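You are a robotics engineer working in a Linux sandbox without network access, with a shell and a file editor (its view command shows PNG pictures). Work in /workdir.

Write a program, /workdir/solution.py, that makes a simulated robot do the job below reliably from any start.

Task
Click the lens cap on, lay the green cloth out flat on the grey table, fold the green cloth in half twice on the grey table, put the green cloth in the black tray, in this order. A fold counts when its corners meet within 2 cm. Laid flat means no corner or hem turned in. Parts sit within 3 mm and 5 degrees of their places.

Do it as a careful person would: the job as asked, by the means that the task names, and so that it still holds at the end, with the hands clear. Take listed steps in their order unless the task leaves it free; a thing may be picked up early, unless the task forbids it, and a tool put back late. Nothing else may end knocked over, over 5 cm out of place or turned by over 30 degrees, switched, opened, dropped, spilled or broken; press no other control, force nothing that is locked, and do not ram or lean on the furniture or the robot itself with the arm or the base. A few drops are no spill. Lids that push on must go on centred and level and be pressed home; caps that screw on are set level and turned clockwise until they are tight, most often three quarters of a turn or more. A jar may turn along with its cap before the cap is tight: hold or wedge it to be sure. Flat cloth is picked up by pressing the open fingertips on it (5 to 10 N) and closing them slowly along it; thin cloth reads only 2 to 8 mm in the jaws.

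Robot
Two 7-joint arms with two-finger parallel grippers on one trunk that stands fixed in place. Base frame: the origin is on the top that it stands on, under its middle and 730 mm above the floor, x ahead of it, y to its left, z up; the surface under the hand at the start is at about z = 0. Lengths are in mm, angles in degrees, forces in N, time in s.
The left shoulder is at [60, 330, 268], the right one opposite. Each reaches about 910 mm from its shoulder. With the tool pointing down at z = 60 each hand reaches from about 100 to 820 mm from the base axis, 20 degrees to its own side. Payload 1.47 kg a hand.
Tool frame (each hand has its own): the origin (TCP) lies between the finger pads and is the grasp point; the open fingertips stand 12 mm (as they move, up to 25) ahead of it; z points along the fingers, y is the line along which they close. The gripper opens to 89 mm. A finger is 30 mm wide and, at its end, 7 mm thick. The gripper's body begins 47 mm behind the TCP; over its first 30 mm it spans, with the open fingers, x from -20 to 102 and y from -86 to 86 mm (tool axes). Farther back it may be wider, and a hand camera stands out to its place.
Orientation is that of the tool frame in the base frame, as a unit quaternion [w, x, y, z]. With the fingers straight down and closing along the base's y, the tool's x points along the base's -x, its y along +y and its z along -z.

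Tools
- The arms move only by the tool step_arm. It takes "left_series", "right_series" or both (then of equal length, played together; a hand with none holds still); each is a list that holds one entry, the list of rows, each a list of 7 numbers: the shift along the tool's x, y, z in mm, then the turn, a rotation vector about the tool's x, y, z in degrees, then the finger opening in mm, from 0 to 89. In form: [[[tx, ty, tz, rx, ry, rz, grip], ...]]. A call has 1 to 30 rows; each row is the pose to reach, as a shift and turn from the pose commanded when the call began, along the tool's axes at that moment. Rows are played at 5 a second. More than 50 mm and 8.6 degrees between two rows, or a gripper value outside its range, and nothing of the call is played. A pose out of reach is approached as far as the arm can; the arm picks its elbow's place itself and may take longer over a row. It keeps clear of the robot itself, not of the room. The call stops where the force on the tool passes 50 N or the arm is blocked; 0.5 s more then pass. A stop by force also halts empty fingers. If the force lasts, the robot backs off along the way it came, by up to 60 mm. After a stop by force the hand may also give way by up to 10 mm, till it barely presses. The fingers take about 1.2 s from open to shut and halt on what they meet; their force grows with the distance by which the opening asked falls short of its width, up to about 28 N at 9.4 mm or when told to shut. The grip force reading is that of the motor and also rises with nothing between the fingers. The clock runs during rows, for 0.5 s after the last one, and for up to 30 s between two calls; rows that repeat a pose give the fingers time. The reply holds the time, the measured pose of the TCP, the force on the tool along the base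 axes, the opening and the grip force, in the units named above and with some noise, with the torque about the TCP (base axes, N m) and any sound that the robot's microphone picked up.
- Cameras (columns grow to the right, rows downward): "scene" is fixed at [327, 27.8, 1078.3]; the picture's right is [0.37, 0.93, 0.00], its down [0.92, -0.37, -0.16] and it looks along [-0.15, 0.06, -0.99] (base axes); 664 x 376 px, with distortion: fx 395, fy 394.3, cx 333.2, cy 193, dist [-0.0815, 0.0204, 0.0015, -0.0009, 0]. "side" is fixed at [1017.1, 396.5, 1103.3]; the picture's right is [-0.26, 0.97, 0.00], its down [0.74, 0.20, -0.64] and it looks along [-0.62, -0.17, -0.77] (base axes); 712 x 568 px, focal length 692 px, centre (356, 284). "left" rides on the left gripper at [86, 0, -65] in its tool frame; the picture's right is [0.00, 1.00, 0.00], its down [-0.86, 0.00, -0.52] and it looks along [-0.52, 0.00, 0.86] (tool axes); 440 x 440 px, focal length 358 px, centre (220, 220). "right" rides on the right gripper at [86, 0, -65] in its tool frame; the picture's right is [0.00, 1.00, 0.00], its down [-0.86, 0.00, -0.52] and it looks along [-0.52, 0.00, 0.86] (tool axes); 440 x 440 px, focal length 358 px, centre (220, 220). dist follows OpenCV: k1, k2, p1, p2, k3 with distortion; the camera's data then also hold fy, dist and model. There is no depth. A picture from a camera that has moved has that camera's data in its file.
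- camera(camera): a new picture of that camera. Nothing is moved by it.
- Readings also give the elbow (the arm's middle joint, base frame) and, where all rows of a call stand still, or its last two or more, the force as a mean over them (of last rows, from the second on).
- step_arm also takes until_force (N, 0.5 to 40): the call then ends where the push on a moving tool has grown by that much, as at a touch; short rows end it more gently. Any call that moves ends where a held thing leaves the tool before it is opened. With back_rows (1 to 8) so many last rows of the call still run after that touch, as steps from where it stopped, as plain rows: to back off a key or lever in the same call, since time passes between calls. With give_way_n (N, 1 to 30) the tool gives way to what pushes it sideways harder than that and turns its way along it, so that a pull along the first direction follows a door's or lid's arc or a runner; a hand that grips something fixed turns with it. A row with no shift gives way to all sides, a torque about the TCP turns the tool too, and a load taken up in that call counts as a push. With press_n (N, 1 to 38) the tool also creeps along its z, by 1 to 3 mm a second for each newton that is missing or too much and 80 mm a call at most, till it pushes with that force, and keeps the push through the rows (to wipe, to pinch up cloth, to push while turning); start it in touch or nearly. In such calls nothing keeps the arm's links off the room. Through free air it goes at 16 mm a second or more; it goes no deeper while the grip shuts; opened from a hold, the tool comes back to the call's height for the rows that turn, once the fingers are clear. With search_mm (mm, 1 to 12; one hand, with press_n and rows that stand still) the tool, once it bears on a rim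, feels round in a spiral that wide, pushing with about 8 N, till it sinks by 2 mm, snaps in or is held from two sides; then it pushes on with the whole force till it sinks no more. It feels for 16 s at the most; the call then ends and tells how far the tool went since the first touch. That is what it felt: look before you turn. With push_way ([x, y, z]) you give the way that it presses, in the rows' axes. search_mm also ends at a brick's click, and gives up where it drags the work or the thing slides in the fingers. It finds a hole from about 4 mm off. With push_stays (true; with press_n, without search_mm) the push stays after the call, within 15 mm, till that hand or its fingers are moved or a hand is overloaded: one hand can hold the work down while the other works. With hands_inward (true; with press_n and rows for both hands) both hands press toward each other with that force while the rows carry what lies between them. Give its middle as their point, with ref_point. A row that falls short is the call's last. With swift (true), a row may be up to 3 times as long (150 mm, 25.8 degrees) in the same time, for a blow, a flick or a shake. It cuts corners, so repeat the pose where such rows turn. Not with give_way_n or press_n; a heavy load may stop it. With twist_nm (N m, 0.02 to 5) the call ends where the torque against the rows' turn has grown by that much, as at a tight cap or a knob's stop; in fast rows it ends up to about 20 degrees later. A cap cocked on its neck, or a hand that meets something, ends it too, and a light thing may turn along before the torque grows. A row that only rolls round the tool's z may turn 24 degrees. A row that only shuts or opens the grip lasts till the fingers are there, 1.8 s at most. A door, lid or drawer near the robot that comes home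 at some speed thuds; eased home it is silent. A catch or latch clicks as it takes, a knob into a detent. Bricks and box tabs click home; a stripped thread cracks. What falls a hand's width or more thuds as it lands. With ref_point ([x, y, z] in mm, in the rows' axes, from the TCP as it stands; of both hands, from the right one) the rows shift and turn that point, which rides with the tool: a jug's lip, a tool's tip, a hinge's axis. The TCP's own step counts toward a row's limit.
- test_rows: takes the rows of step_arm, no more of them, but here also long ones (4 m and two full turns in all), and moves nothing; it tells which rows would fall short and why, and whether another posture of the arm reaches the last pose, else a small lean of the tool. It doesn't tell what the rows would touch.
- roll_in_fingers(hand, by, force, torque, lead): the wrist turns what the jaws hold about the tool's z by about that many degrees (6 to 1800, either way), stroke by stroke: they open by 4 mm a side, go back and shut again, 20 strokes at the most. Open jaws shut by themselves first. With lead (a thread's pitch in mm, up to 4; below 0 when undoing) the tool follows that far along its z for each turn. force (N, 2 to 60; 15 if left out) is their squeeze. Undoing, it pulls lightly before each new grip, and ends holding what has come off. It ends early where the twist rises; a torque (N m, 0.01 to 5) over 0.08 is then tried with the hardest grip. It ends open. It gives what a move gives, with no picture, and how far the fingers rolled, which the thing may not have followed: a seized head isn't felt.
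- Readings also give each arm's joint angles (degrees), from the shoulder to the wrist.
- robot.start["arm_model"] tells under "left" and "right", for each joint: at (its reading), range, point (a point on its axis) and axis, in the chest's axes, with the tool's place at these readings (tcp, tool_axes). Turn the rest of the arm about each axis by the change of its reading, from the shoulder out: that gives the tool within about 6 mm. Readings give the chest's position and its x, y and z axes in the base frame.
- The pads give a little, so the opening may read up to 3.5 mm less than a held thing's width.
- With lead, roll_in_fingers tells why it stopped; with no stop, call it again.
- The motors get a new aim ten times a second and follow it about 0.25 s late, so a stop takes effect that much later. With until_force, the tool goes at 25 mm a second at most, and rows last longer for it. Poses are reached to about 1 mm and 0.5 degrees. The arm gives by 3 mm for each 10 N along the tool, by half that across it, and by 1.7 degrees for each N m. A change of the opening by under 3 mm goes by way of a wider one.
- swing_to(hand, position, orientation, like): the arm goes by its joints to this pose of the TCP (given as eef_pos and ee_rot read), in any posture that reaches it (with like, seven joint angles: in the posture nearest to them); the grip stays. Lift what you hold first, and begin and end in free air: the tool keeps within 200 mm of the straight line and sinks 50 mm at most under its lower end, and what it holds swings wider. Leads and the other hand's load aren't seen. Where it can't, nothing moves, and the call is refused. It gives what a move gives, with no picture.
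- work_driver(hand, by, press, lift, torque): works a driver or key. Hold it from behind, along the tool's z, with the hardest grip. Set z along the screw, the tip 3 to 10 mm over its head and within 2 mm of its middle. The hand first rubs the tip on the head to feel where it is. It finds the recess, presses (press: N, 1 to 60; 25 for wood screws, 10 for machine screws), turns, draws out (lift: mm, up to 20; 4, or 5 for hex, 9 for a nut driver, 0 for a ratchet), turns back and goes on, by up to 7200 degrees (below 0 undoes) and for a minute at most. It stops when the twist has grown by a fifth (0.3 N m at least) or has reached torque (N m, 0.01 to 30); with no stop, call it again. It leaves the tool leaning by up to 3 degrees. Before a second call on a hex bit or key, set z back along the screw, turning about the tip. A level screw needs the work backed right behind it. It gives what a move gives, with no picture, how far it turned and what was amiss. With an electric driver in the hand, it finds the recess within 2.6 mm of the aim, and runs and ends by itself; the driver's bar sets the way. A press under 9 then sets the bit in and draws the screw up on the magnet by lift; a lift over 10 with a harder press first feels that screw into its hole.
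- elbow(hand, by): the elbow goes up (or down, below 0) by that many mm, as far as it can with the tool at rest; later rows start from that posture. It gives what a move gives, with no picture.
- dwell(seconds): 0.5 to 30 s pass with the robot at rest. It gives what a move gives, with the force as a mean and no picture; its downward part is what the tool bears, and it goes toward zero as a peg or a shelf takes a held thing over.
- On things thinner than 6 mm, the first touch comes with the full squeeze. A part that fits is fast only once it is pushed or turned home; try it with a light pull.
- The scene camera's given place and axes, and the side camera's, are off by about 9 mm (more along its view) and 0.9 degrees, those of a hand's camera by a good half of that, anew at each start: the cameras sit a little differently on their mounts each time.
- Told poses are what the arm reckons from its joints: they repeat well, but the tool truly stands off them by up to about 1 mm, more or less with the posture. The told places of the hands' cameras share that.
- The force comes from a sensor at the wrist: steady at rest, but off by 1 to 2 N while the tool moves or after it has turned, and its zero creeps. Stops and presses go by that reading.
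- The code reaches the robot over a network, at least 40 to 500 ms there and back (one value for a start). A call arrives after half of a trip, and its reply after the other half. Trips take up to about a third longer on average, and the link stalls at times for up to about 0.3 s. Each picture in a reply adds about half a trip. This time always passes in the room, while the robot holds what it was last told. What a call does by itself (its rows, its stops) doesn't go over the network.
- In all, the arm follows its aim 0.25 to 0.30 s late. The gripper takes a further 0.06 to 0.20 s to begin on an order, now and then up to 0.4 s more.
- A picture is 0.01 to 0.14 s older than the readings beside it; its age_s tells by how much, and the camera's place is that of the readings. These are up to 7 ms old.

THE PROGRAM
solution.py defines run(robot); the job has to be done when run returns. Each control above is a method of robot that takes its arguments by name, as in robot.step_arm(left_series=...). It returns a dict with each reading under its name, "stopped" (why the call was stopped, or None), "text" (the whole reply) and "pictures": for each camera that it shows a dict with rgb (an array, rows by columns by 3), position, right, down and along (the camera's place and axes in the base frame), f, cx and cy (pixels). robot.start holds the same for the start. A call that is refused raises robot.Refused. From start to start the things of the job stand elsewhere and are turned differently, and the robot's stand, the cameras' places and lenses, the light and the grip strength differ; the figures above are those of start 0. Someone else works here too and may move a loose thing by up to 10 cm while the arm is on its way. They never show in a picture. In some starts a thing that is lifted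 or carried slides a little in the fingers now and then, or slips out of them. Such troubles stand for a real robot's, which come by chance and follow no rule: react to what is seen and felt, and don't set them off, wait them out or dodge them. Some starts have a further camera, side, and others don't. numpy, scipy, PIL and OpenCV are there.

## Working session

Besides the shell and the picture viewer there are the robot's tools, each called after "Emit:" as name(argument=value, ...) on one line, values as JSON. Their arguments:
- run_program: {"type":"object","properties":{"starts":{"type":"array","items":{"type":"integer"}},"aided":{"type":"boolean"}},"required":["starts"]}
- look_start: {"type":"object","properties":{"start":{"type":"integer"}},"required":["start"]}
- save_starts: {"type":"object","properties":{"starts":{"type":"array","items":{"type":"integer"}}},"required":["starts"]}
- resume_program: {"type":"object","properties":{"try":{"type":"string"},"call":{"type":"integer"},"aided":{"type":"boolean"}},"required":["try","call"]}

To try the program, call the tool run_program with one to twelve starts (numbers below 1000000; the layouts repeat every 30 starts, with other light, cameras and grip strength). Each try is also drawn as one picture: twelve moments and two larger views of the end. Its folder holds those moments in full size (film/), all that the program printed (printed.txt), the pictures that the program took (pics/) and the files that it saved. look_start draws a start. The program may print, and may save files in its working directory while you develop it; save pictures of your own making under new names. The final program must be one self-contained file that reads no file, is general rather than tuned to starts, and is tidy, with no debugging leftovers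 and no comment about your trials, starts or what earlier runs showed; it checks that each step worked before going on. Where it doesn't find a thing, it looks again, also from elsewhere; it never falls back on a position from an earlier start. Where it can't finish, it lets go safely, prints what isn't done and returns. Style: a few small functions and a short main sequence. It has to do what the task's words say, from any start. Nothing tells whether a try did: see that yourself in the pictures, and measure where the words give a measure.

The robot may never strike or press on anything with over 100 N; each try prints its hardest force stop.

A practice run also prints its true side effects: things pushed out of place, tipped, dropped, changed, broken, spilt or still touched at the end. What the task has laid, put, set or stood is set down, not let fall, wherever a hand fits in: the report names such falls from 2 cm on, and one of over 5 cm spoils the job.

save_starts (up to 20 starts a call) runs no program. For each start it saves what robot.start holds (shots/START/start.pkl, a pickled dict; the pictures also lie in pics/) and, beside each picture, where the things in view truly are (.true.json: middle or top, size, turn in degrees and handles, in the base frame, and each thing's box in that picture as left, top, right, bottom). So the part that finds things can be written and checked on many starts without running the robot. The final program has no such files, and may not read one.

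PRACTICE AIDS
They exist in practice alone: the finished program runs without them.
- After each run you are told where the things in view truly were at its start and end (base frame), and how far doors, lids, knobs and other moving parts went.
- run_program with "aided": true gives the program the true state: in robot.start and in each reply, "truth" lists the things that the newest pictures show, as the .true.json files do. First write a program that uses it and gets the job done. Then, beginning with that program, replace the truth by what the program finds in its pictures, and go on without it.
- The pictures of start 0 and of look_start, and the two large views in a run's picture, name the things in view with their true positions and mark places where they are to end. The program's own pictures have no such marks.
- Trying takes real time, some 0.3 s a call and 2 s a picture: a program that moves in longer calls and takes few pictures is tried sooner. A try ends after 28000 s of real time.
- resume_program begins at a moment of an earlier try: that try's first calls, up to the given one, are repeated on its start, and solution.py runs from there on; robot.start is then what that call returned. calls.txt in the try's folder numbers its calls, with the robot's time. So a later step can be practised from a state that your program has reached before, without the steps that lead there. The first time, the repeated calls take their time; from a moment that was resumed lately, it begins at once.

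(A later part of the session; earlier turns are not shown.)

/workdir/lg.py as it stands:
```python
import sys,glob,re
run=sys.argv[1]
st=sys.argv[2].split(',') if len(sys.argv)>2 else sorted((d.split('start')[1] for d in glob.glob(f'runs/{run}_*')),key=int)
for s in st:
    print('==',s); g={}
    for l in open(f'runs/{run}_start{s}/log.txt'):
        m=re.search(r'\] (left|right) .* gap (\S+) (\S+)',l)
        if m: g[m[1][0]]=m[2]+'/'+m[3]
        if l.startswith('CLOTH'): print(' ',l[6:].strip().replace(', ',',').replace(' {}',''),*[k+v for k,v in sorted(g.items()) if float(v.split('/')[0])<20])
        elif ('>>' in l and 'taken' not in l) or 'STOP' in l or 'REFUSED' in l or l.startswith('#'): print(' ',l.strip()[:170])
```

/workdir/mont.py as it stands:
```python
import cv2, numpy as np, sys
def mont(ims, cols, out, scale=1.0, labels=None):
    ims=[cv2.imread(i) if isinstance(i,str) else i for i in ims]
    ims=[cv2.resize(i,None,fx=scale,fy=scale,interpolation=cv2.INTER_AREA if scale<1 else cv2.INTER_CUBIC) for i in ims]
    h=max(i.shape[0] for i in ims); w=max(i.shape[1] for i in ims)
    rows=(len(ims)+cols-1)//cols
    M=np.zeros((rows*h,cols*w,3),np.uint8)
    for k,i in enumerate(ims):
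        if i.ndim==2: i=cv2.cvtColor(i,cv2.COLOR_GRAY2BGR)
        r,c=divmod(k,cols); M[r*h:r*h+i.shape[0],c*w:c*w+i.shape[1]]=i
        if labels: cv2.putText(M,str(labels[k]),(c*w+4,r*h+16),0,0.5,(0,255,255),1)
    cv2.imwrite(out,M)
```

Emit:
run_program(starts=[0,1,2,3,4,5,9,12,13,15,17,22], aided=true)

```text
start 0: the program ran to its end; ended at 250 s after 104 calls; force stops 0; side effects: cloth tray was pushed out of place; picture: runs/012_start0/film.png
truly, at the start (base frame, mm): camera lens middle [180.0, 265.0, 30.0], turned -104.0 degrees; lens cap middle [254.0, 322.0, 8.0], turned -72.0 degrees; green cloth middle [444.0, 239.0, 26.0], its own corners [[374.0, 211.0, 5.0], [444.0, 259.0, 5.0], [586.0, 252.0, 34.0], [368.0, 276.0, 5.0]], 26% lying open; grey table top [-7.0, 35.0, 0.0], turned 45.0 degrees; cloth tray top [439.0, 202.0, 4.0], turned 44.0 degrees; black tray middle [439.0, 202.0, 15.0], turned 44.0 degrees
truly, at the end (base frame, mm): camera lens middle [180.0, 265.0, 30.0], turned -104.0 degrees; lens cap middle [212.0, 353.0, 8.0], turned -80.0 degrees; green cloth middle [409.0, 294.0, 5.0], its own corners [[278.0, 219.0, 1.0], [434.0, 388.0, 2.0], [613.0, 321.0, 4.0], [389.0, 100.0, 1.0]], 67% lying open; grey table top [-7.0, 35.0, 0.0], turned 45.0 degrees; cloth tray top [203.0, -132.0, 4.0], turned 45.0 degrees; black tray middle [203.0, -132.0, 15.0], turned 45.0 degrees

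start 1: the program ran to its end; ended at 245 s after 104 calls; force stops 0; side effects: cloth tray was pushed out of place; picture: runs/012_start1/film.png
truly, at the start (base frame, mm): camera lens middle [204.0, 321.0, 30.0], turned 68.0 degrees; lens cap middle [204.0, 513.0, 8.0], turned -152.0 degrees; green cloth middle [443.0, 241.0, 24.0], its own corners [[376.0, 219.0, 5.0], [454.0, 250.0, 5.0], [584.0, 273.0, 1.0], [360.0, 304.0, 5.0]], 27% lying open; grey table top [-7.0, 35.0, 0.0], turned 45.0 degrees; cloth tray top [409.0, 209.0, 4.0], turned 40.0 degrees; black tray middle [409.0, 209.0, 15.0], turned 40.0 degrees
truly, at the end (base frame, mm): camera lens middle [204.0, 321.0, 30.0], turned 68.0 degrees; lens cap middle [204.0, 513.0, 8.0], turned -152.0 degrees; green cloth middle [288.0, 253.0, 7.0], its own corners [[390.0, 267.0, 3.0], [395.0, 409.0, 2.0], [335.0, 112.0, 1.0], [210.0, 194.0, 2.0]], 38% lying open; grey table top [-7.0, 35.0, 0.0], turned 45.0 degrees; cloth tray top [203.0, -133.0, 4.0], turned 45.0 degrees; black tray middle [203.0, -133.0, 15.0], turned 45.0 degrees

start 2: the program ran to its end; ended at 226 s after 102 calls; force stops 0; side effects: cloth tray was pushed out of place; picture: runs/012_start2/film.png
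truly, at the start (base frame, mm): camera lens middle [137.0, 234.0, 30.0], turned 94.0 degrees; lens cap middle [374.0, 422.0, 8.0], turned -143.0 degrees; green cloth middle [446.0, 238.0, 25.0], its own corners [[374.0, 218.0, 5.0], [443.0, 260.0, 5.0], [595.0, 261.0, 5.0], [385.0, 235.0, 5.0]], 25% lying open; cloth tray top [472.0, 227.0, 4.0], turned 45.0 degrees; black tray middle [472.0, 227.0, 15.0], turned 45.0 degrees
truly, at the end (base frame, mm): camera lens middle [137.0, 234.0, 30.0], turned 94.0 degrees; lens cap middle [375.0, 424.0, 8.0], turned -142.0 degrees; green cloth middle [329.0, 225.0, 7.0], its own corners [[372.0, 352.0, 8.0], [535.0, 210.0, 1.0], [341.0, 122.0, 1.0], [228.0, 220.0, 8.0]], 61% lying open; cloth tray top [204.0, -132.0, 4.0], turned 45.0 degrees; black tray middle [204.0, -132.0, 15.0], turned 45.0 degrees

start 3: the program ran to its end; ended at 236 s after 104 calls; force stops 0; side effects: cloth tray was pushed out of place; picture: runs/012_start3/film.png
truly, at the start (base frame, mm): camera lens middle [186.0, 83.0, 30.0], turned -47.0 degrees; lens cap middle [314.0, 503.0, 8.0], turned -145.0 degrees; green cloth middle [449.0, 235.0, 25.0], its own corners [[372.0, 208.0, 5.0], [446.0, 255.0, 5.0], [590.0, 257.0, 29.0], [398.0, 262.0, 5.0]], 22% lying open; grey table top [-7.0, 35.0, 0.0], turned 45.0 degrees; cloth tray top [438.0, 199.0, 4.0], turned 44.0 degrees; black tray middle [438.0, 199.0, 15.0], turned 44.0 degrees
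truly, at the end (base frame, mm): camera lens middle [186.0, 83.0, 30.0], turned -47.0 degrees; lens cap middle [314.0, 503.0, 8.0], turned -145.0 degrees; green cloth middle [382.0, 232.0, 4.0], its own corners [[183.0, 194.0, 22.0], [411.0, 331.0, 2.0], [588.0, 288.0, 3.0], [425.0, 23.0, 6.0]], 82% lying open; grey table top [-7.0, 35.0, 0.0], turned 45.0 degrees; cloth tray top [204.0, -132.0, 4.0], turned 45.0 degrees; black tray middle [204.0, -132.0, 15.0], turned 45.0 degrees

start 4: the program ran to its end; ended at 234 s after 104 calls; force stops 0; side effects: cloth tray was pushed out of place; picture: runs/012_start4/film.png
truly, at the start (base frame, mm): camera lens middle [246.0, 433.0, 30.0], turned 69.0 degrees; lens cap middle [188.0, 297.0, 8.0], turned 32.0 degrees; green cloth middle [453.0, 235.0, 29.0], its own corners [[377.0, 220.0, 5.0], [459.0, 240.0, 5.0], [584.0, 263.0, 1.0], [407.0, 258.0, 23.0]], 19% lying open; grey table top [-7.0, 35.0, 0.0], turned 45.0 degrees; cloth tray top [370.0, 137.0, 4.0], turned 52.0 degrees; black tray middle [370.0, 137.0, 15.0], turned 52.0 degrees
truly, at the end (base frame, mm): camera lens middle [246.0, 433.0, 30.0], turned 69.0 degrees; lens cap middle [188.0, 297.0, 8.0], turned 32.0 degrees; green cloth middle [354.0, 241.0, 4.0], its own corners [[357.0, 28.0, 1.0], [220.0, 207.0, 2.0], [343.0, 345.0, 3.0], [523.0, 213.0, 19.0]], 70% lying open; grey table top [-7.0, 35.0, 0.0], turned 45.0 degrees; cloth tray top [202.0, -132.0, 4.0], turned 45.0 degrees; black tray middle [202.0, -132.0, 15.0], turned 45.0 degrees

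start 5: the program ran to its end; ended at 247 s after 104 calls; force stops 0; side effects: cloth tray was pushed out of place; picture: runs/012_start5/film.png
truly, at the start (base frame, mm): camera lens middle [199.0, 173.0, 30.0], turned 38.0 degrees; lens cap middle [167.0, 408.0, 8.0], turned -7.0 degrees; green cloth middle [444.0, 237.0, 26.0], its own corners [[377.0, 218.0, 5.0], [452.0, 251.0, 5.0], [596.0, 280.0, 37.0], [368.0, 246.0, 5.0]], 26% lying open; grey table top [-7.0, 35.0, 0.0], turned 45.0 degrees; cloth tray top [436.0, 221.0, 4.0], turned 51.0 degrees; black tray middle [436.0, 221.0, 15.0], turned 51.0 degrees
truly, at the end (base frame, mm): camera lens middle [199.0, 173.0, 30.0], turned 38.0 degrees; lens cap middle [167.0, 408.0, 8.0], turned -7.0 degrees; green cloth middle [423.0, 229.0, 3.0], its own corners [[221.0, 247.0, 1.0], [426.0, 13.0, 5.0], [642.0, 235.0, 3.0], [415.0, 425.0, 1.0]], 92% lying open; grey table top [-7.0, 35.0, 0.0], turned 45.0 degrees; cloth tray top [202.0, -131.0, 4.0], turned 45.0 degrees; black tray middle [202.0, -131.0, 15.0], turned 45.0 degrees

start 9: the program ran to its end; ended at 224 s after 100 calls; force stops 2, the hardest at 50 N; side effects: cloth tray was pushed out of place; picture: runs/012_start9/film.png
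truly, at the start (base frame, mm): camera lens middle [154.0, 232.0, 30.0], turned -57.0 degrees; lens cap middle [249.0, 471.0, 8.0], turned -161.0 degrees; green cloth middle [450.0, 236.0, 26.0], its own corners [[372.0, 215.0, 5.0], [445.0, 259.0, 5.0], [589.0, 267.0, 14.0], [400.0, 263.0, 5.0]], 21% lying open; grey table top [-7.0, 35.0, 0.0], turned 45.0 degrees; cloth tray top [435.0, 194.0, 4.0], turned 51.0 degrees; black tray middle [435.0, 194.0, 15.0], turned 51.0 degrees
truly, at the end (base frame, mm): camera lens middle [154.0, 235.0, 30.0], turned -55.0 degrees; lens cap middle [249.0, 471.0, 8.0], turned -161.0 degrees; green cloth middle [282.0, 290.0, 13.0], its own corners [[198.0, 249.0, 7.0], [265.0, 200.0, 1.0], [403.0, 411.0, 1.0], [351.0, 207.0, 3.0]], 27% lying open; grey table top [-7.0, 35.0, 0.0], turned 45.0 degrees; cloth tray top [204.0, -132.0, 4.0], turned 45.0 degrees; black tray middle [204.0, -132.0, 15.0], turned 45.0 degrees

start 12: the program ran to its end; ended at 236 s after 104 calls; force stops 0; side effects: cloth tray was pushed out of place; picture: runs/012_start12/film.png
truly, at the start (base frame, mm): camera lens middle [194.0, 183.0, 30.0], turned -93.0 degrees; lens cap middle [292.0, 359.0, 8.0], turned -45.0 degrees; green cloth middle [446.0, 242.0, 24.0], its own corners [[375.0, 216.0, 5.0], [446.0, 256.0, 5.0], [587.0, 258.0, 5.0], [378.0, 275.0, 5.0]], 26% lying open; grey table top [-7.0, 35.0, 0.0], turned 45.0 degrees; cloth tray top [463.0, 224.0, 4.0], turned 51.0 degrees; black tray middle [463.0, 224.0, 15.0], turned 51.0 degrees
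truly, at the end (base frame, mm): camera lens middle [194.0, 183.0, 30.0], turned -93.0 degrees; lens cap middle [291.0, 360.0, 8.0], turned -45.0 degrees; green cloth middle [413.0, 263.0, 4.0], its own corners [[266.0, 223.0, 2.0], [447.0, 408.0, 5.0], [622.0, 286.0, 1.0], [410.0, 51.0, 4.0]], 81% lying open; grey table top [-7.0, 35.0, 0.0], turned 45.0 degrees; cloth tray top [203.0, -131.0, 4.0], turned 45.0 degrees; black tray middle [203.0, -131.0, 15.0], turned 45.0 degrees

start 13: the program ran to its end; ended at 237 s after 104 calls; force stops 0; side effects: cloth tray was pushed out of place; picture: runs/012_start13/film.png
truly, at the start (base frame, mm): camera lens middle [189.0, 241.0, 30.0], turned -47.0 degrees; lens cap middle [149.0, 495.0, 8.0], turned -62.0 degrees; green cloth middle [458.0, 230.0, 24.0], its own corners [[376.0, 219.0, 5.0], [451.0, 260.0, 5.0], [592.0, 284.0, 1.0], [503.0, 155.0, 5.0]], 24% lying open; grey table top [-7.0, 35.0, 0.0], turned 45.0 degrees; cloth tray top [393.0, 165.0, 4.0], turned 52.0 degrees; black tray middle [393.0, 165.0, 15.0], turned 52.0 degrees
truly, at the end (base frame, mm): camera lens middle [189.0, 241.0, 30.0], turned -47.0 degrees; lens cap middle [149.0, 495.0, 8.0], turned -62.0 degrees; green cloth middle [431.0, 267.0, 3.0], its own corners [[645.0, 248.0, 7.0], [431.0, 456.0, 1.0], [254.0, 255.0, 1.0], [402.0, 60.0, 1.0]], 85% lying open; grey table top [-7.0, 35.0, 0.0], turned 45.0 degrees; cloth tray top [203.0, -130.0, 4.0], turned 45.0 degrees; black tray middle [203.0, -130.0, 15.0], turned 45.0 degrees

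start 15: the program ran to its end; ended at 233 s after 104 calls; force stops 0; side effects: cloth tray was pushed out of place; picture: runs/012_start15/film.png
truly, at the start (base frame, mm): camera lens middle [49.0, 194.0, 30.0], turned -86.0 degrees; lens cap middle [240.0, 444.0, 8.0], turned 15.0 degrees; green cloth middle [452.0, 233.0, 29.0], its own corners [[370.0, 206.0, 5.0], [444.0, 262.0, 5.0], [595.0, 292.0, 1.0], [387.0, 235.0, 58.0]], 20% lying open; grey table top [-7.0, 35.0, 0.0], turned 45.0 degrees; cloth tray top [343.0, 182.0, 4.0], turned 51.0 degrees; black tray middle [343.0, 182.0, 15.0], turned 51.0 degrees
truly, at the end (base frame, mm): camera lens middle [49.0, 194.0, 30.0], turned -86.0 degrees; lens cap middle [240.0, 444.0, 8.0], turned 15.0 degrees; green cloth middle [352.0, 218.0, 4.0], its own corners [[259.0, 212.0, 26.0], [417.0, 72.0, 10.0], [560.0, 232.0, 1.0], [362.0, 345.0, 3.0]], 71% lying open; grey table top [-7.0, 35.0, 0.0], turned 45.0 degrees; cloth tray top [203.0, -129.0, 4.0], turned 45.0 degrees; black tray middle [203.0, -129.0, 15.0], turned 45.0 degrees

start 17: the program ran to its end; ended at 271 s after 104 calls; force stops 0; side effects: cloth tray was pushed out of place; picture: runs/012_start17/film.png
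truly, at the start (base frame, mm): camera lens middle [225.0, 405.0, 30.0], turned -98.0 degrees; lens cap middle [263.0, 310.0, 8.0], turned -53.0 degrees; green cloth middle [452.0, 232.0, 27.0], its own corners [[377.0, 218.0, 5.0], [457.0, 251.0, 5.0], [590.0, 271.0, 1.0], [421.0, 259.0, 27.0]], 19% lying open; grey table top [-7.0, 35.0, 0.0], turned 45.0 degrees; cloth tray top [397.0, 159.0, 4.0], turned 55.0 degrees; black tray middle [397.0, 159.0, 15.0], turned 55.0 degrees
truly, at the end (base frame, mm): camera lens middle [225.0, 405.0, 30.0], turned -98.0 degrees; lens cap middle [249.0, 323.0, 8.0], turned -53.0 degrees; green cloth middle [321.0, 201.0, 5.0], its own corners [[279.0, 1.0, 1.0], [448.0, 231.0, 1.0], [381.0, 358.0, 23.0], [221.0, 171.0, 14.0]], 71% lying open; grey table top [-7.0, 35.0, 0.0], turned 45.0 degrees; cloth tray top [204.0, -132.0, 4.0], turned 45.0 degrees; black tray middle [204.0, -132.0, 15.0], turned 45.0 degrees

start 22: the program ran to its end; ended at 238 s after 106 calls; force stops 0; side effects: cloth tray was pushed out of place; picture: runs/012_start22/film.png
truly, at the start (base frame, mm): camera lens middle [215.0, 178.0, 30.0], turned 135.0 degrees; lens cap middle [258.0, 295.0, 8.0], turned 179.0 degrees; green cloth middle [442.0, 238.0, 25.0], its own corners [[377.0, 218.0, 5.0], [453.0, 249.0, 5.0], [590.0, 275.0, 10.0], [368.0, 252.0, 5.0]], 26% lying open; grey table top [-7.0, 35.0, 0.0], turned 45.0 degrees; cloth tray top [454.0, 224.0, 4.0], turned 45.0 degrees; black tray middle [454.0, 224.0, 15.0], turned 45.0 degrees
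truly, at the end (base frame, mm): camera lens middle [215.0, 178.0, 30.0], turned 135.0 degrees; lens cap middle [246.0, 315.0, 8.0], turned 180.0 degrees; green cloth middle [221.0, -109.0, 16.0], its own corners [[333.0, -123.0, 6.0], [252.0, -120.0, 7.0], [272.0, -100.0, 5.0], [318.0, -127.0, 16.0]], 23% lying open; grey table top [-7.0, 35.0, 0.0], turned 45.0 degrees; cloth tray top [203.0, -131.0, 4.0], turned 45.0 degrees; black tray middle [203.0, -131.0, 15.0], turned 45.0 degrees
```

```bash
cd /workdir && cat > md.py <<'E'
import sys,glob,os
from mont import *
# md.py run scale starts [cols] : debug top views, one row per start
run=sys.argv[1]; sc=float(sys.argv[2])
st=sys.argv[3].split(',') if sys.argv[3]!='all' else sorted((d.split('start')[1] for d in glob.glob(f'runs/{run}_*')),key=int)
rows=[sorted(glob.glob(f'runs/{run}_start{s}/d*.jpg')) for s in st]
cols=int(sys.argv[4]) if len(sys.argv)>4 else max(map(len,rows))
ims=[];lab=[]
for s,fs in zip(st,rows):
    n=-(-len(fs)//cols)*cols
    for i in range(n):
        if i<len(fs):
            im=cv2.imread(fs[i]); im=cv2.resize(im,(440,371),interpolation=cv2.INTER_AREA); ims.append(im); lab.append(s)
        else: ims.append(np.zeros((371,440,3),np.uint8)); lab.append('')
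mont(ims,cols,'v/a.png',sc,lab)
E
python3 md.py 012 0.55 0,1,2,3,4,5 && python3 lg.py 012 0,1,2,3,4,5 | cut -c1-90
```

```text
== 0
  4 start sp 0.30 sides [270,156,270,156] cut 77 stray 78 | ([[414,-115,5],[497,-131,5],[5
  20 far 0.89 234 sp 0.24 sides [141,252,99,196] cut 23 stray 23 | ([[258,-162,2],[314,-14
  27  >> stopped in row 1 (left hand): felt
  # span 165 whole False inward True outward False
  32 far 0.92 241 sp 0.19 sides [107,247,67,221] cut 26 stray 24 | ([[381,-9,2],[433,-7,5]
  39  >> stopped in row 1 (left hand): felt
  # span 166 whole False inward True outward False
  44 far 0.94 250 sp 0.22 sides [140,217,54,257] cut 40 stray 29 | ([[396,11,8],[431,-17,2
  51  >> stopped in row 1 (left hand): felt
  # span 159 whole False inward False outward False
  56 hem 0.95 231 sp 0.42 sides [186,328,272,111] cut 60 stray 27 | ([[363,-67,1],[427,-20
  63  >> stopped in row 1 (left hand): felt
  # span 172 whole False inward True outward False
  68 hem 1.85 296 sp 0.73 sides [310,226,295,245] cut 28 stray 20 | ([[328,-197,1],[366,-4
  75  >> stopped in row 1 (left hand): felt
  # span 211 whole True inward True outward True
  80 hem 1.60 208 sp 0.88 sides [296,296,270,309] cut 38 stray 29 | ([[262,-338,-4],[288,-
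  87  >> stopped in row 1 (left hand): felt
  # span 157 whole False inward False outward False
  92 hem 2.08 299 sp 0.73 sides [242,309,214,308] cut 6 stray 7 | ([[399,-301,6],[397,-62,
  99  >> stopped in row 1 (left hand): felt
  # span 199 whole True inward False outward False
  104 last sp 0.68 sides [226,324,238,251] cut 14 stray 11 | ([[351,-42,1],[581,-33,2],[66
  # CRASH Traceback (most recent call last):
== 1
  4 start sp 0.30 sides [259,172,259,172] cut 79 stray 80 | ([[421,-111,5],[498,-144,5],[6
  20 hem 1.89 249 sp 0.28 sides [173,272,86,187] cut 16 stray 15 | ([[243,-166,1],[334,-15
  27  >> stopped in row 1 (left hand): felt
  # span 190 whole False inward True outward False
  32 hem 1.54 234 sp 0.44 sides [238,276,238,276] cut 144 stray 107 | ([[225,1,4],[390,-16
  39  >> stopped in row 2 (right hand): felt
  # span 211 whole False inward True outward False
  44 hem 2.11 317 sp 0.84 sides [320,282,299,242] cut 8 stray 6 | ([[271,-15,8],[550,-11,3
  51  >> stopped in row 1 (left hand): felt
  # span 215 whole True inward True outward True
  56 hem 1.37 254 sp 0.83 sides [272,260,297,304] cut 14 stray 19 | ([[249,-68,2],[546,-28
  63  >> stopped in row 2 (right hand): felt
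  # span 224 whole False inward False outward False
  68 hem 1.90 284 sp 0.93 sides [289,313,283,309] cut 6 stray 8 | ([[542,8,1],[525,-306,1]
  75  >> stopped in row 1 (left hand): felt
  # span 192 whole False inward True outward False
  80 hem 1.94 289 sp 0.67 sides [220,294,218,295] cut 12 stray 9 | ([[556,-122,1],[516,-13
  87  >> stopped in row 1 (left hand): felt
  # span 189 whole True inward True outward False
  92 far 1.23 338 sp 0.57 sides [264,197,281,204] cut 6 stray 14 | ([[482,25,2],[521,-165,
  99  >> stopped in row 1 (left hand): felt
  # span 248 whole False inward True outward False
  104 last sp 0.41 sides [199,306,199,306] cut 95 stray 79 | ([[465,-87,3],[569,10,2],[316
  # CRASH Traceback (most recent call last):
== 2
  4 start sp 0.26 sides [328,123,119,201] cut 57 stray 19 | ([[419,-110,5],[497,-129,5],[6
  20 none sp 0.24 sides [115,191,150,165] cut 27 stray 31 | ([[327,-193,3],[288,-113,1],[4
  30 hem 1.42 252 sp 0.41 sides [282,231,258,114] cut 59 stray 32 | ([[418,-179,4],[485,-2
  37  >> stopped in row 1 (left hand): felt
  # span 160 whole False inward True outward False
  42 hem 2.13 268 sp 0.69 sides [252,270,243,263] cut 19 stray 15 | ([[559,-196,12],[517,2
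  49  >> stopped in row 1 (left hand): felt
  # span 159 whole False inward True outward False
  54 hem 2.01 266 sp 0.73 sides [273,275,258,256] cut 8 stray 6 | ([[517,-13,11],[547,-222
  61  >> stopped in row 1 (right hand): felt
  # span 162 whole False inward True outward False
  66 hem 2.29 268 sp 0.72 sides [275,276,248,248] cut 17 stray 14 | ([[530,-247,8],[500,-1
  73  >> stopped in row 1 (left hand): felt
  # span 160 whole False inward True outward False
  78 hem 2.36 271 sp 0.74 sides [274,264,258,268] cut 15 stray 11 | ([[527,-13,11],[524,-2
  85  >> stopped in row 1 (right hand): felt
  # span 162 whole False inward True outward False
  90 hem 2.33 270 sp 0.75 sides [273,274,258,265] cut 16 stray 11 | ([[546,-243,11],[501,-
  97  >> stopped in row 1 (left hand): felt
  # span 161 whole False inward True outward False
  102 last sp 0.63 sides [263,283,237,213] cut 24 stray 18 | ([[512,-14,8],[527,-230,1],[3
  # CRASH Traceback (most recent call last):
== 3
  4 start sp 0.23 sides [266,133,266,133] cut 73 stray 54 | ([[410,-116,5],[496,-135,5],[5
  20 far 0.95 251 sp 0.26 sides [135,260,157,148] cut 27 stray 23 | ([[235,-193,2],[293,-1
  27  >> stopped in row 2 (right hand): felt
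  # span 205 whole False inward True outward False
  32 hem 1.00 223 sp 0.44 sides [232,254,98,288] cut 34 stray 20 | ([[272,-8,9],[317,-153,
  39  >> stopped in row 2 (left hand): felt
  # span 228 whole False inward True outward False
  44 hem 2.20 306 sp 0.85 sides [313,269,306,259] cut 10 stray 12 | ([[242,-233,10],[267,-
  51  >> stopped in row 1 (left hand): felt
  # span 203 whole True inward True outward True
  56 hem 2.40 305 sp 0.77 sides [245,240,271,341] cut 25 stray 20 | ([[294,-307,1],[272,-6
  63  >> stopped in row 1 (left hand): felt
  # span 203 whole True inward False outward False
  68 hem 2.31 314 sp 0.93 sides [289,311,278,316] cut 5 stray 4 | ([[298,-300,30],[310,2,2
  75  >> stopped in row 1 (left hand): felt
  # span 213 whole True inward False outward False
  80 hem 2.20 312 sp 0.91 sides [316,291,291,281] cut 7 stray 7 | ([[267,-20,6],[556,-28,1
  87  >> stopped in row 1 (left hand): felt
  # span 205 whole True inward True outward True
  92 hem 1.44 303 sp 0.75 sides [285,239,292,265] cut 11 stray 28 | ([[292,-63,24],[588,-9
  99  >> stopped in row 1 (left hand): felt
  # span 211 whole True inward False outward False
  104 last sp 0.85 sides [319,314,220,307] cut 15 stray 15 | ([[267,8,22],[525,-57,2],[619
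  # CRASH Traceback (most recent call last):
== 4
  4 start sp 0.20 sides [292,69,221,136] cut 55 stray 22 | ([[422,-111,5],[494,-155,5],[59
  20 hem 1.24 243 sp 0.26 sides [127,248,101,201] cut 16 stray 27 | ([[243,-150,1],[320,-1
  27  >> stopped in row 2 (right hand): felt
  # span 251 whole False inward True outward False
  32 hem 0.93 252 sp 0.37 sides [215,291,215,291] cut 145 stray 104 | ([[250,33,4],[317,-1
  39  >> stopped in row 1 (left hand): felt
  # span 158 whole False inward True outward False
  44 far 1.19 325 sp 0.55 sides [237,228,242,212] cut 7 stray 14 | ([[342,-223,12],[306,-1
  51  >> stopped in row 2 (right hand): felt
  # span 286 whole False inward False outward False
  56 hem 2.00 279 sp 0.56 sides [268,283,268,283] cut 143 stray 102 | ([[412,-228,1],[254,
  63  >> stopped in row 1 (left hand): felt
  # span 188 whole False inward True outward False
  68 hem 1.85 257 sp 0.74 sides [278,268,256,269] cut 10 stray 10 | ([[320,-2,14],[310,-24
  75  >> stopped in row 1 (right hand): felt
  # span 177 whole False inward True outward False
  80 hem 2.31 287 sp 0.77 sides [278,290,261,254] cut 6 stray 12 | ([[272,-245,1],[287,-17
  87  >> stopped in row 1 (left hand): felt
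  # span 188 whole False inward True outward False
  92 hem 1.92 262 sp 0.73 sides [272,274,249,266] cut 8 stray 8 | ([[312,-21,15],[276,-231
  99  >> stopped in row 1 (right hand): felt
  # span 160 whole False inward True outward False
  104 last sp 0.75 sides [266,279,267,259] cut 8 stray 6 | ([[272,-233,1],[302,-9,2],[486,
  # CRASH Traceback (most recent call last):
== 5
  4 start sp 0.30 sides [275,148,275,148] cut 68 stray 63 | ([[421,-112,5],[497,-142,5],[6
  20 hem 0.87 255 sp 0.31 sides [138,197,149,323] cut 55 stray 24 | ([[301,-207,2],[413,-1
  27  >> stopped in row 2 (right hand): felt
  # span 214 whole False inward False outward False
  32 hem 1.45 241 sp 0.49 sides [209,266,314,124] cut 14 stray 15 | ([[279,-129,12],[475,-
  39  >> stopped in row 1 (left hand): felt
  # span 152 whole False inward True outward False
  44 hem 1.57 261 sp 0.52 sides [278,266,188,181] cut 21 stray 22 | ([[383,-219,15],[347,-
  51  >> stopped in row 1 (left hand): felt
  # span 175 whole False inward True outward False
  56 hem 2.27 265 sp 0.71 sides [272,273,249,250] cut 11 stray 10 | ([[355,-10,28],[340,-2
  63  >> stopped in row 1 (right hand): felt
  # span 163 whole False inward True outward False
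  68 hem 2.08 266 sp 0.77 sides [274,266,261,288] cut 28 stray 19 | ([[322,-225,21],[351,-
  75  >> stopped in row 1 (left hand): felt
  # span 173 whole False inward True outward False
  80 hem 2.12 307 sp 0.84 sides [319,270,274,278] cut 10 stray 11 | ([[336,26,36],[305,-24
  87  >> stopped in row 1 (left hand): felt
  # span 215 whole True inward True outward True
  92 hem 2.17 307 sp 0.89 sides [283,267,309,317] cut 11 stray 10 | ([[343,-8,4],[344,-320
  99  >> stopped in row 1 (left hand): felt
  # span 200 whole True inward False outward False
  104 last sp 0.95 sides [316,305,278,313] cut 14 stray 18 | ([[331,18,1],[310,-292,5],[62
  # CRASH Traceback (most recent call last):
```

View /workdir/v/a.png

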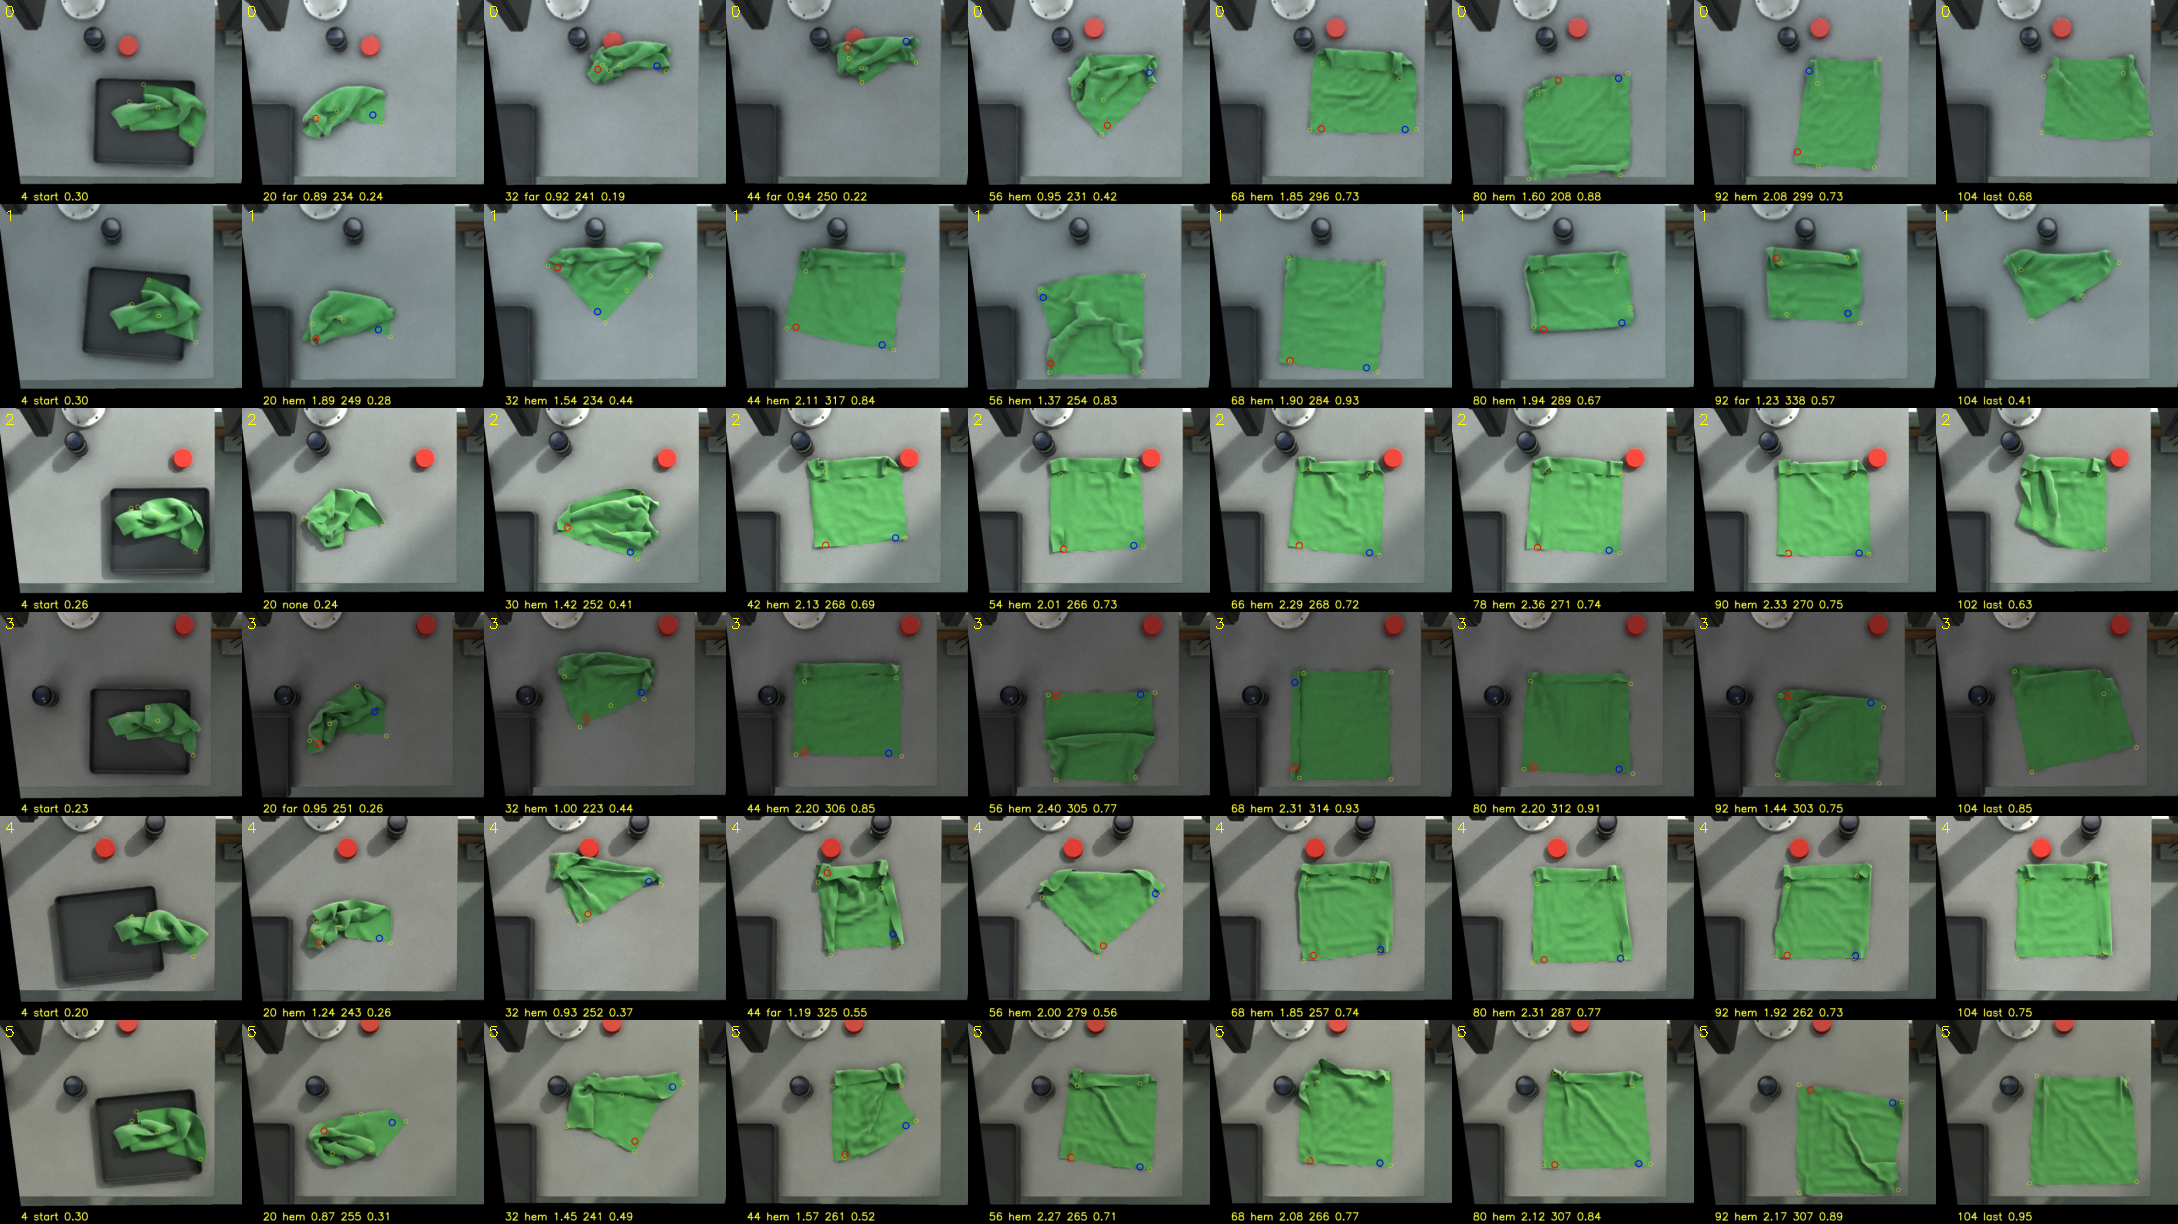

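```bash
cd /workdir && python3 md.py 012 0.5 9,12,13,15,17,22 9 && python3 lg.py 012 9,22 | cut -c1-220; cat runs/012_start9/printed.txt; ls runs/012_start22
```

```text
== 9
  4 start sp 0.24 sides [275,139,204,75] cut 37 stray 19 | ([[415,-111,5],[498,-132,5],[605,-228,14],[469,-97,5]],0.21,66.0)
  20 hem 1.09 220 sp 0.28 sides [193,230,193,230] cut 116 stray 92 | ([[227,-151,16],[292,-136,1],[445,-195,1],[348,-17,1]],0.27,57.0)
  27  >> stopped in row 1 (left hand): felt
  # span 154 whole False inward True outward False
  32 far 0.90 243 sp 0.23 sides [99,166,167,288] cut 58 stray 25 | ([[320,22,9],[331,8,1],[544,5,1],[386,-61,1]],0.22,43.0)
  39  >> stopped in row 1 (left hand): felt
  # span 166 whole False inward True outward False
  44 far 0.95 252 sp 0.22 sides [151,191,299,76] cut 57 stray 18 | ([[329,45,8],[340,21,1],[558,4,1],[416,-55,1]],0.21,49.0)
  51  >> stopped in row 1 (right hand): felt
  # span 163 whole False inward False outward False
  56 far 1.01 279 sp 0.24 sides [206,132,314,95] cut 45 stray 36 | ([[325,35,3],[349,3,1],[554,-48,1],[407,-90,1]],0.24,43.0)
  58  >> stopped in row 4 (right hand): the force on the tool passed its limit at 50 N (the readings are from after the stop); the commanded pose is now the measured one
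  # Trying again: the fingers came up without the cloth
  66 far 1.00 272 sp 0.24 sides [209,129,315,97] cut 46 stray 37 | ([[325,35,4],[349,3,1],[554,-48,1],[407,-90,1]],0.24,43.0)
  68  >> stopped in row 4 (right hand): the force on the tool passed its limit at 50 N (the readings are from after the stop); the commanded pose is now the measured one
  # Trying again: the fingers came up without the cloth
  76 far 0.99 261 sp 0.25 sides [209,131,313,92] cut 44 stray 35 | ([[325,35,3],[349,3,1],[554,-48,1],[407,-90,1]],0.24,40.0)
  83  >> stopped in row 1 (left hand): felt
  # span 163 whole False inward False outward False
  88 far 0.99 261 sp 0.25 sides [244,133,249,69] cut 44 stray 40 | ([[331,28,7],[348,-44,1],[561,-57,1],[436,-98,1]],0.24,44.0)
  95  >> stopped in row 1 (left hand): felt
  # span 178 whole False inward True outward False
  100 last sp 0.28 sides [276,161,276,161] cut 93 stray 66 | ([[316,36,7],[329,-46,1],[576,6,1],[395,-102,3]],0.27,54.0)
  # CRASH Traceback (most recent call last):
== 22
  4 start sp 0.29 sides [307,108,159,201] cut 53 stray 20 | ([[421,-112,5],[496,-144,5],[612,-223,10],[438,-82,5]],0.26,63.0)
  20 hem 0.96 297 sp 0.38 sides [231,118,296,176] cut 28 stray 19 | ([[305,-156,1],[429,-209,1],[515,-139,1],[223,-97,1]],0.37,50.0)
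  27  >> stopped in row 1 (left hand): felt
  # span 199 whole True inward False outward False
  32 hem 2.05 308 sp 0.85 sides [312,326,258,266] cut 20 stray 17 | ([[259,-165,2],[546,-280,1],[622,18,1],[350,12,1]],0.8,30.0)
  39  >> stopped in row 1 (right hand): felt
  # span 211 whole True inward True outward True
  44 hem 1.87 311 sp 0.94 sides [315,262,320,314] cut 14 stray 16 | ([[343,-336,1],[624,-320,1],[665,-57,1],[362,-30,11]],0.89,25.0)
  51  >> stopped in row 1 (left hand): felt
  # span 195 whole True inward False outward False
  56 hem 2.44 313 sp 1.00 sides [317,322,310,290] cut 14 stray 15 | ([[341,-3,1],[361,-314,4],[672,-276,0],[619,12,1]],0.94,20.0)
  63  >> stopped in row 1 (left hand): felt
  # span 213 whole True inward False outward False
  68 flat sp 1.01 sides [317,321,308,301] cut 8 stray 6 | ([[629,6,1],[338,-1,1],[337,-307,2],[649,-297,3]],0.95,15.0)
  81 fold1 sp 0.53 sides [159,320,158,319] cut 5 stray 4 | ([[586,-268,1],[272,-274,1],[272,-260,6],[584,-252,11]],0.49,18.0) [15,19,312,313,314,314]
  94 fold2 sp 0.30 sides [155,178,181,169] cut 20 stray 16 | ([[458,-239,1],[432,-258,1],[412,-249,1],[457,-223,6]],0.28,24.0) [17,22,32,43,47,52]
  102  >> right hand out of reach, approached as far as the arm can: row 16 (row 16: the arm would meet the robot's body; short by 8.0 mm and 0.0 degrees)
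  106 tray sp 0.25 sides [175,156,173,118] cut 6 stray 6 | ([[148,-322,6],[93,-263,7],[122,-263,5],[135,-315,16]],0.23,53.0) [18,29,55,64,67,81]
calls.txt
d004.jpg
d020.jpg
d032.jpg
d044.jpg
d056.jpg
d068.jpg
d081.jpg
d094.jpg
d106.jpg
film
film.png
log.txt
p004_left.pkl
p020_left.pkl
p032_left.pkl
p044_left.pkl
p056_left.pkl
p068_left.pkl
p075_side.pkl
p077_side.pkl
p081_left.pkl
p088_side.pkl
p090_side.pkl
p094_left.pkl
p101_side.pkl
p106_right.pkl
pics
printed.txt
solution.py
```

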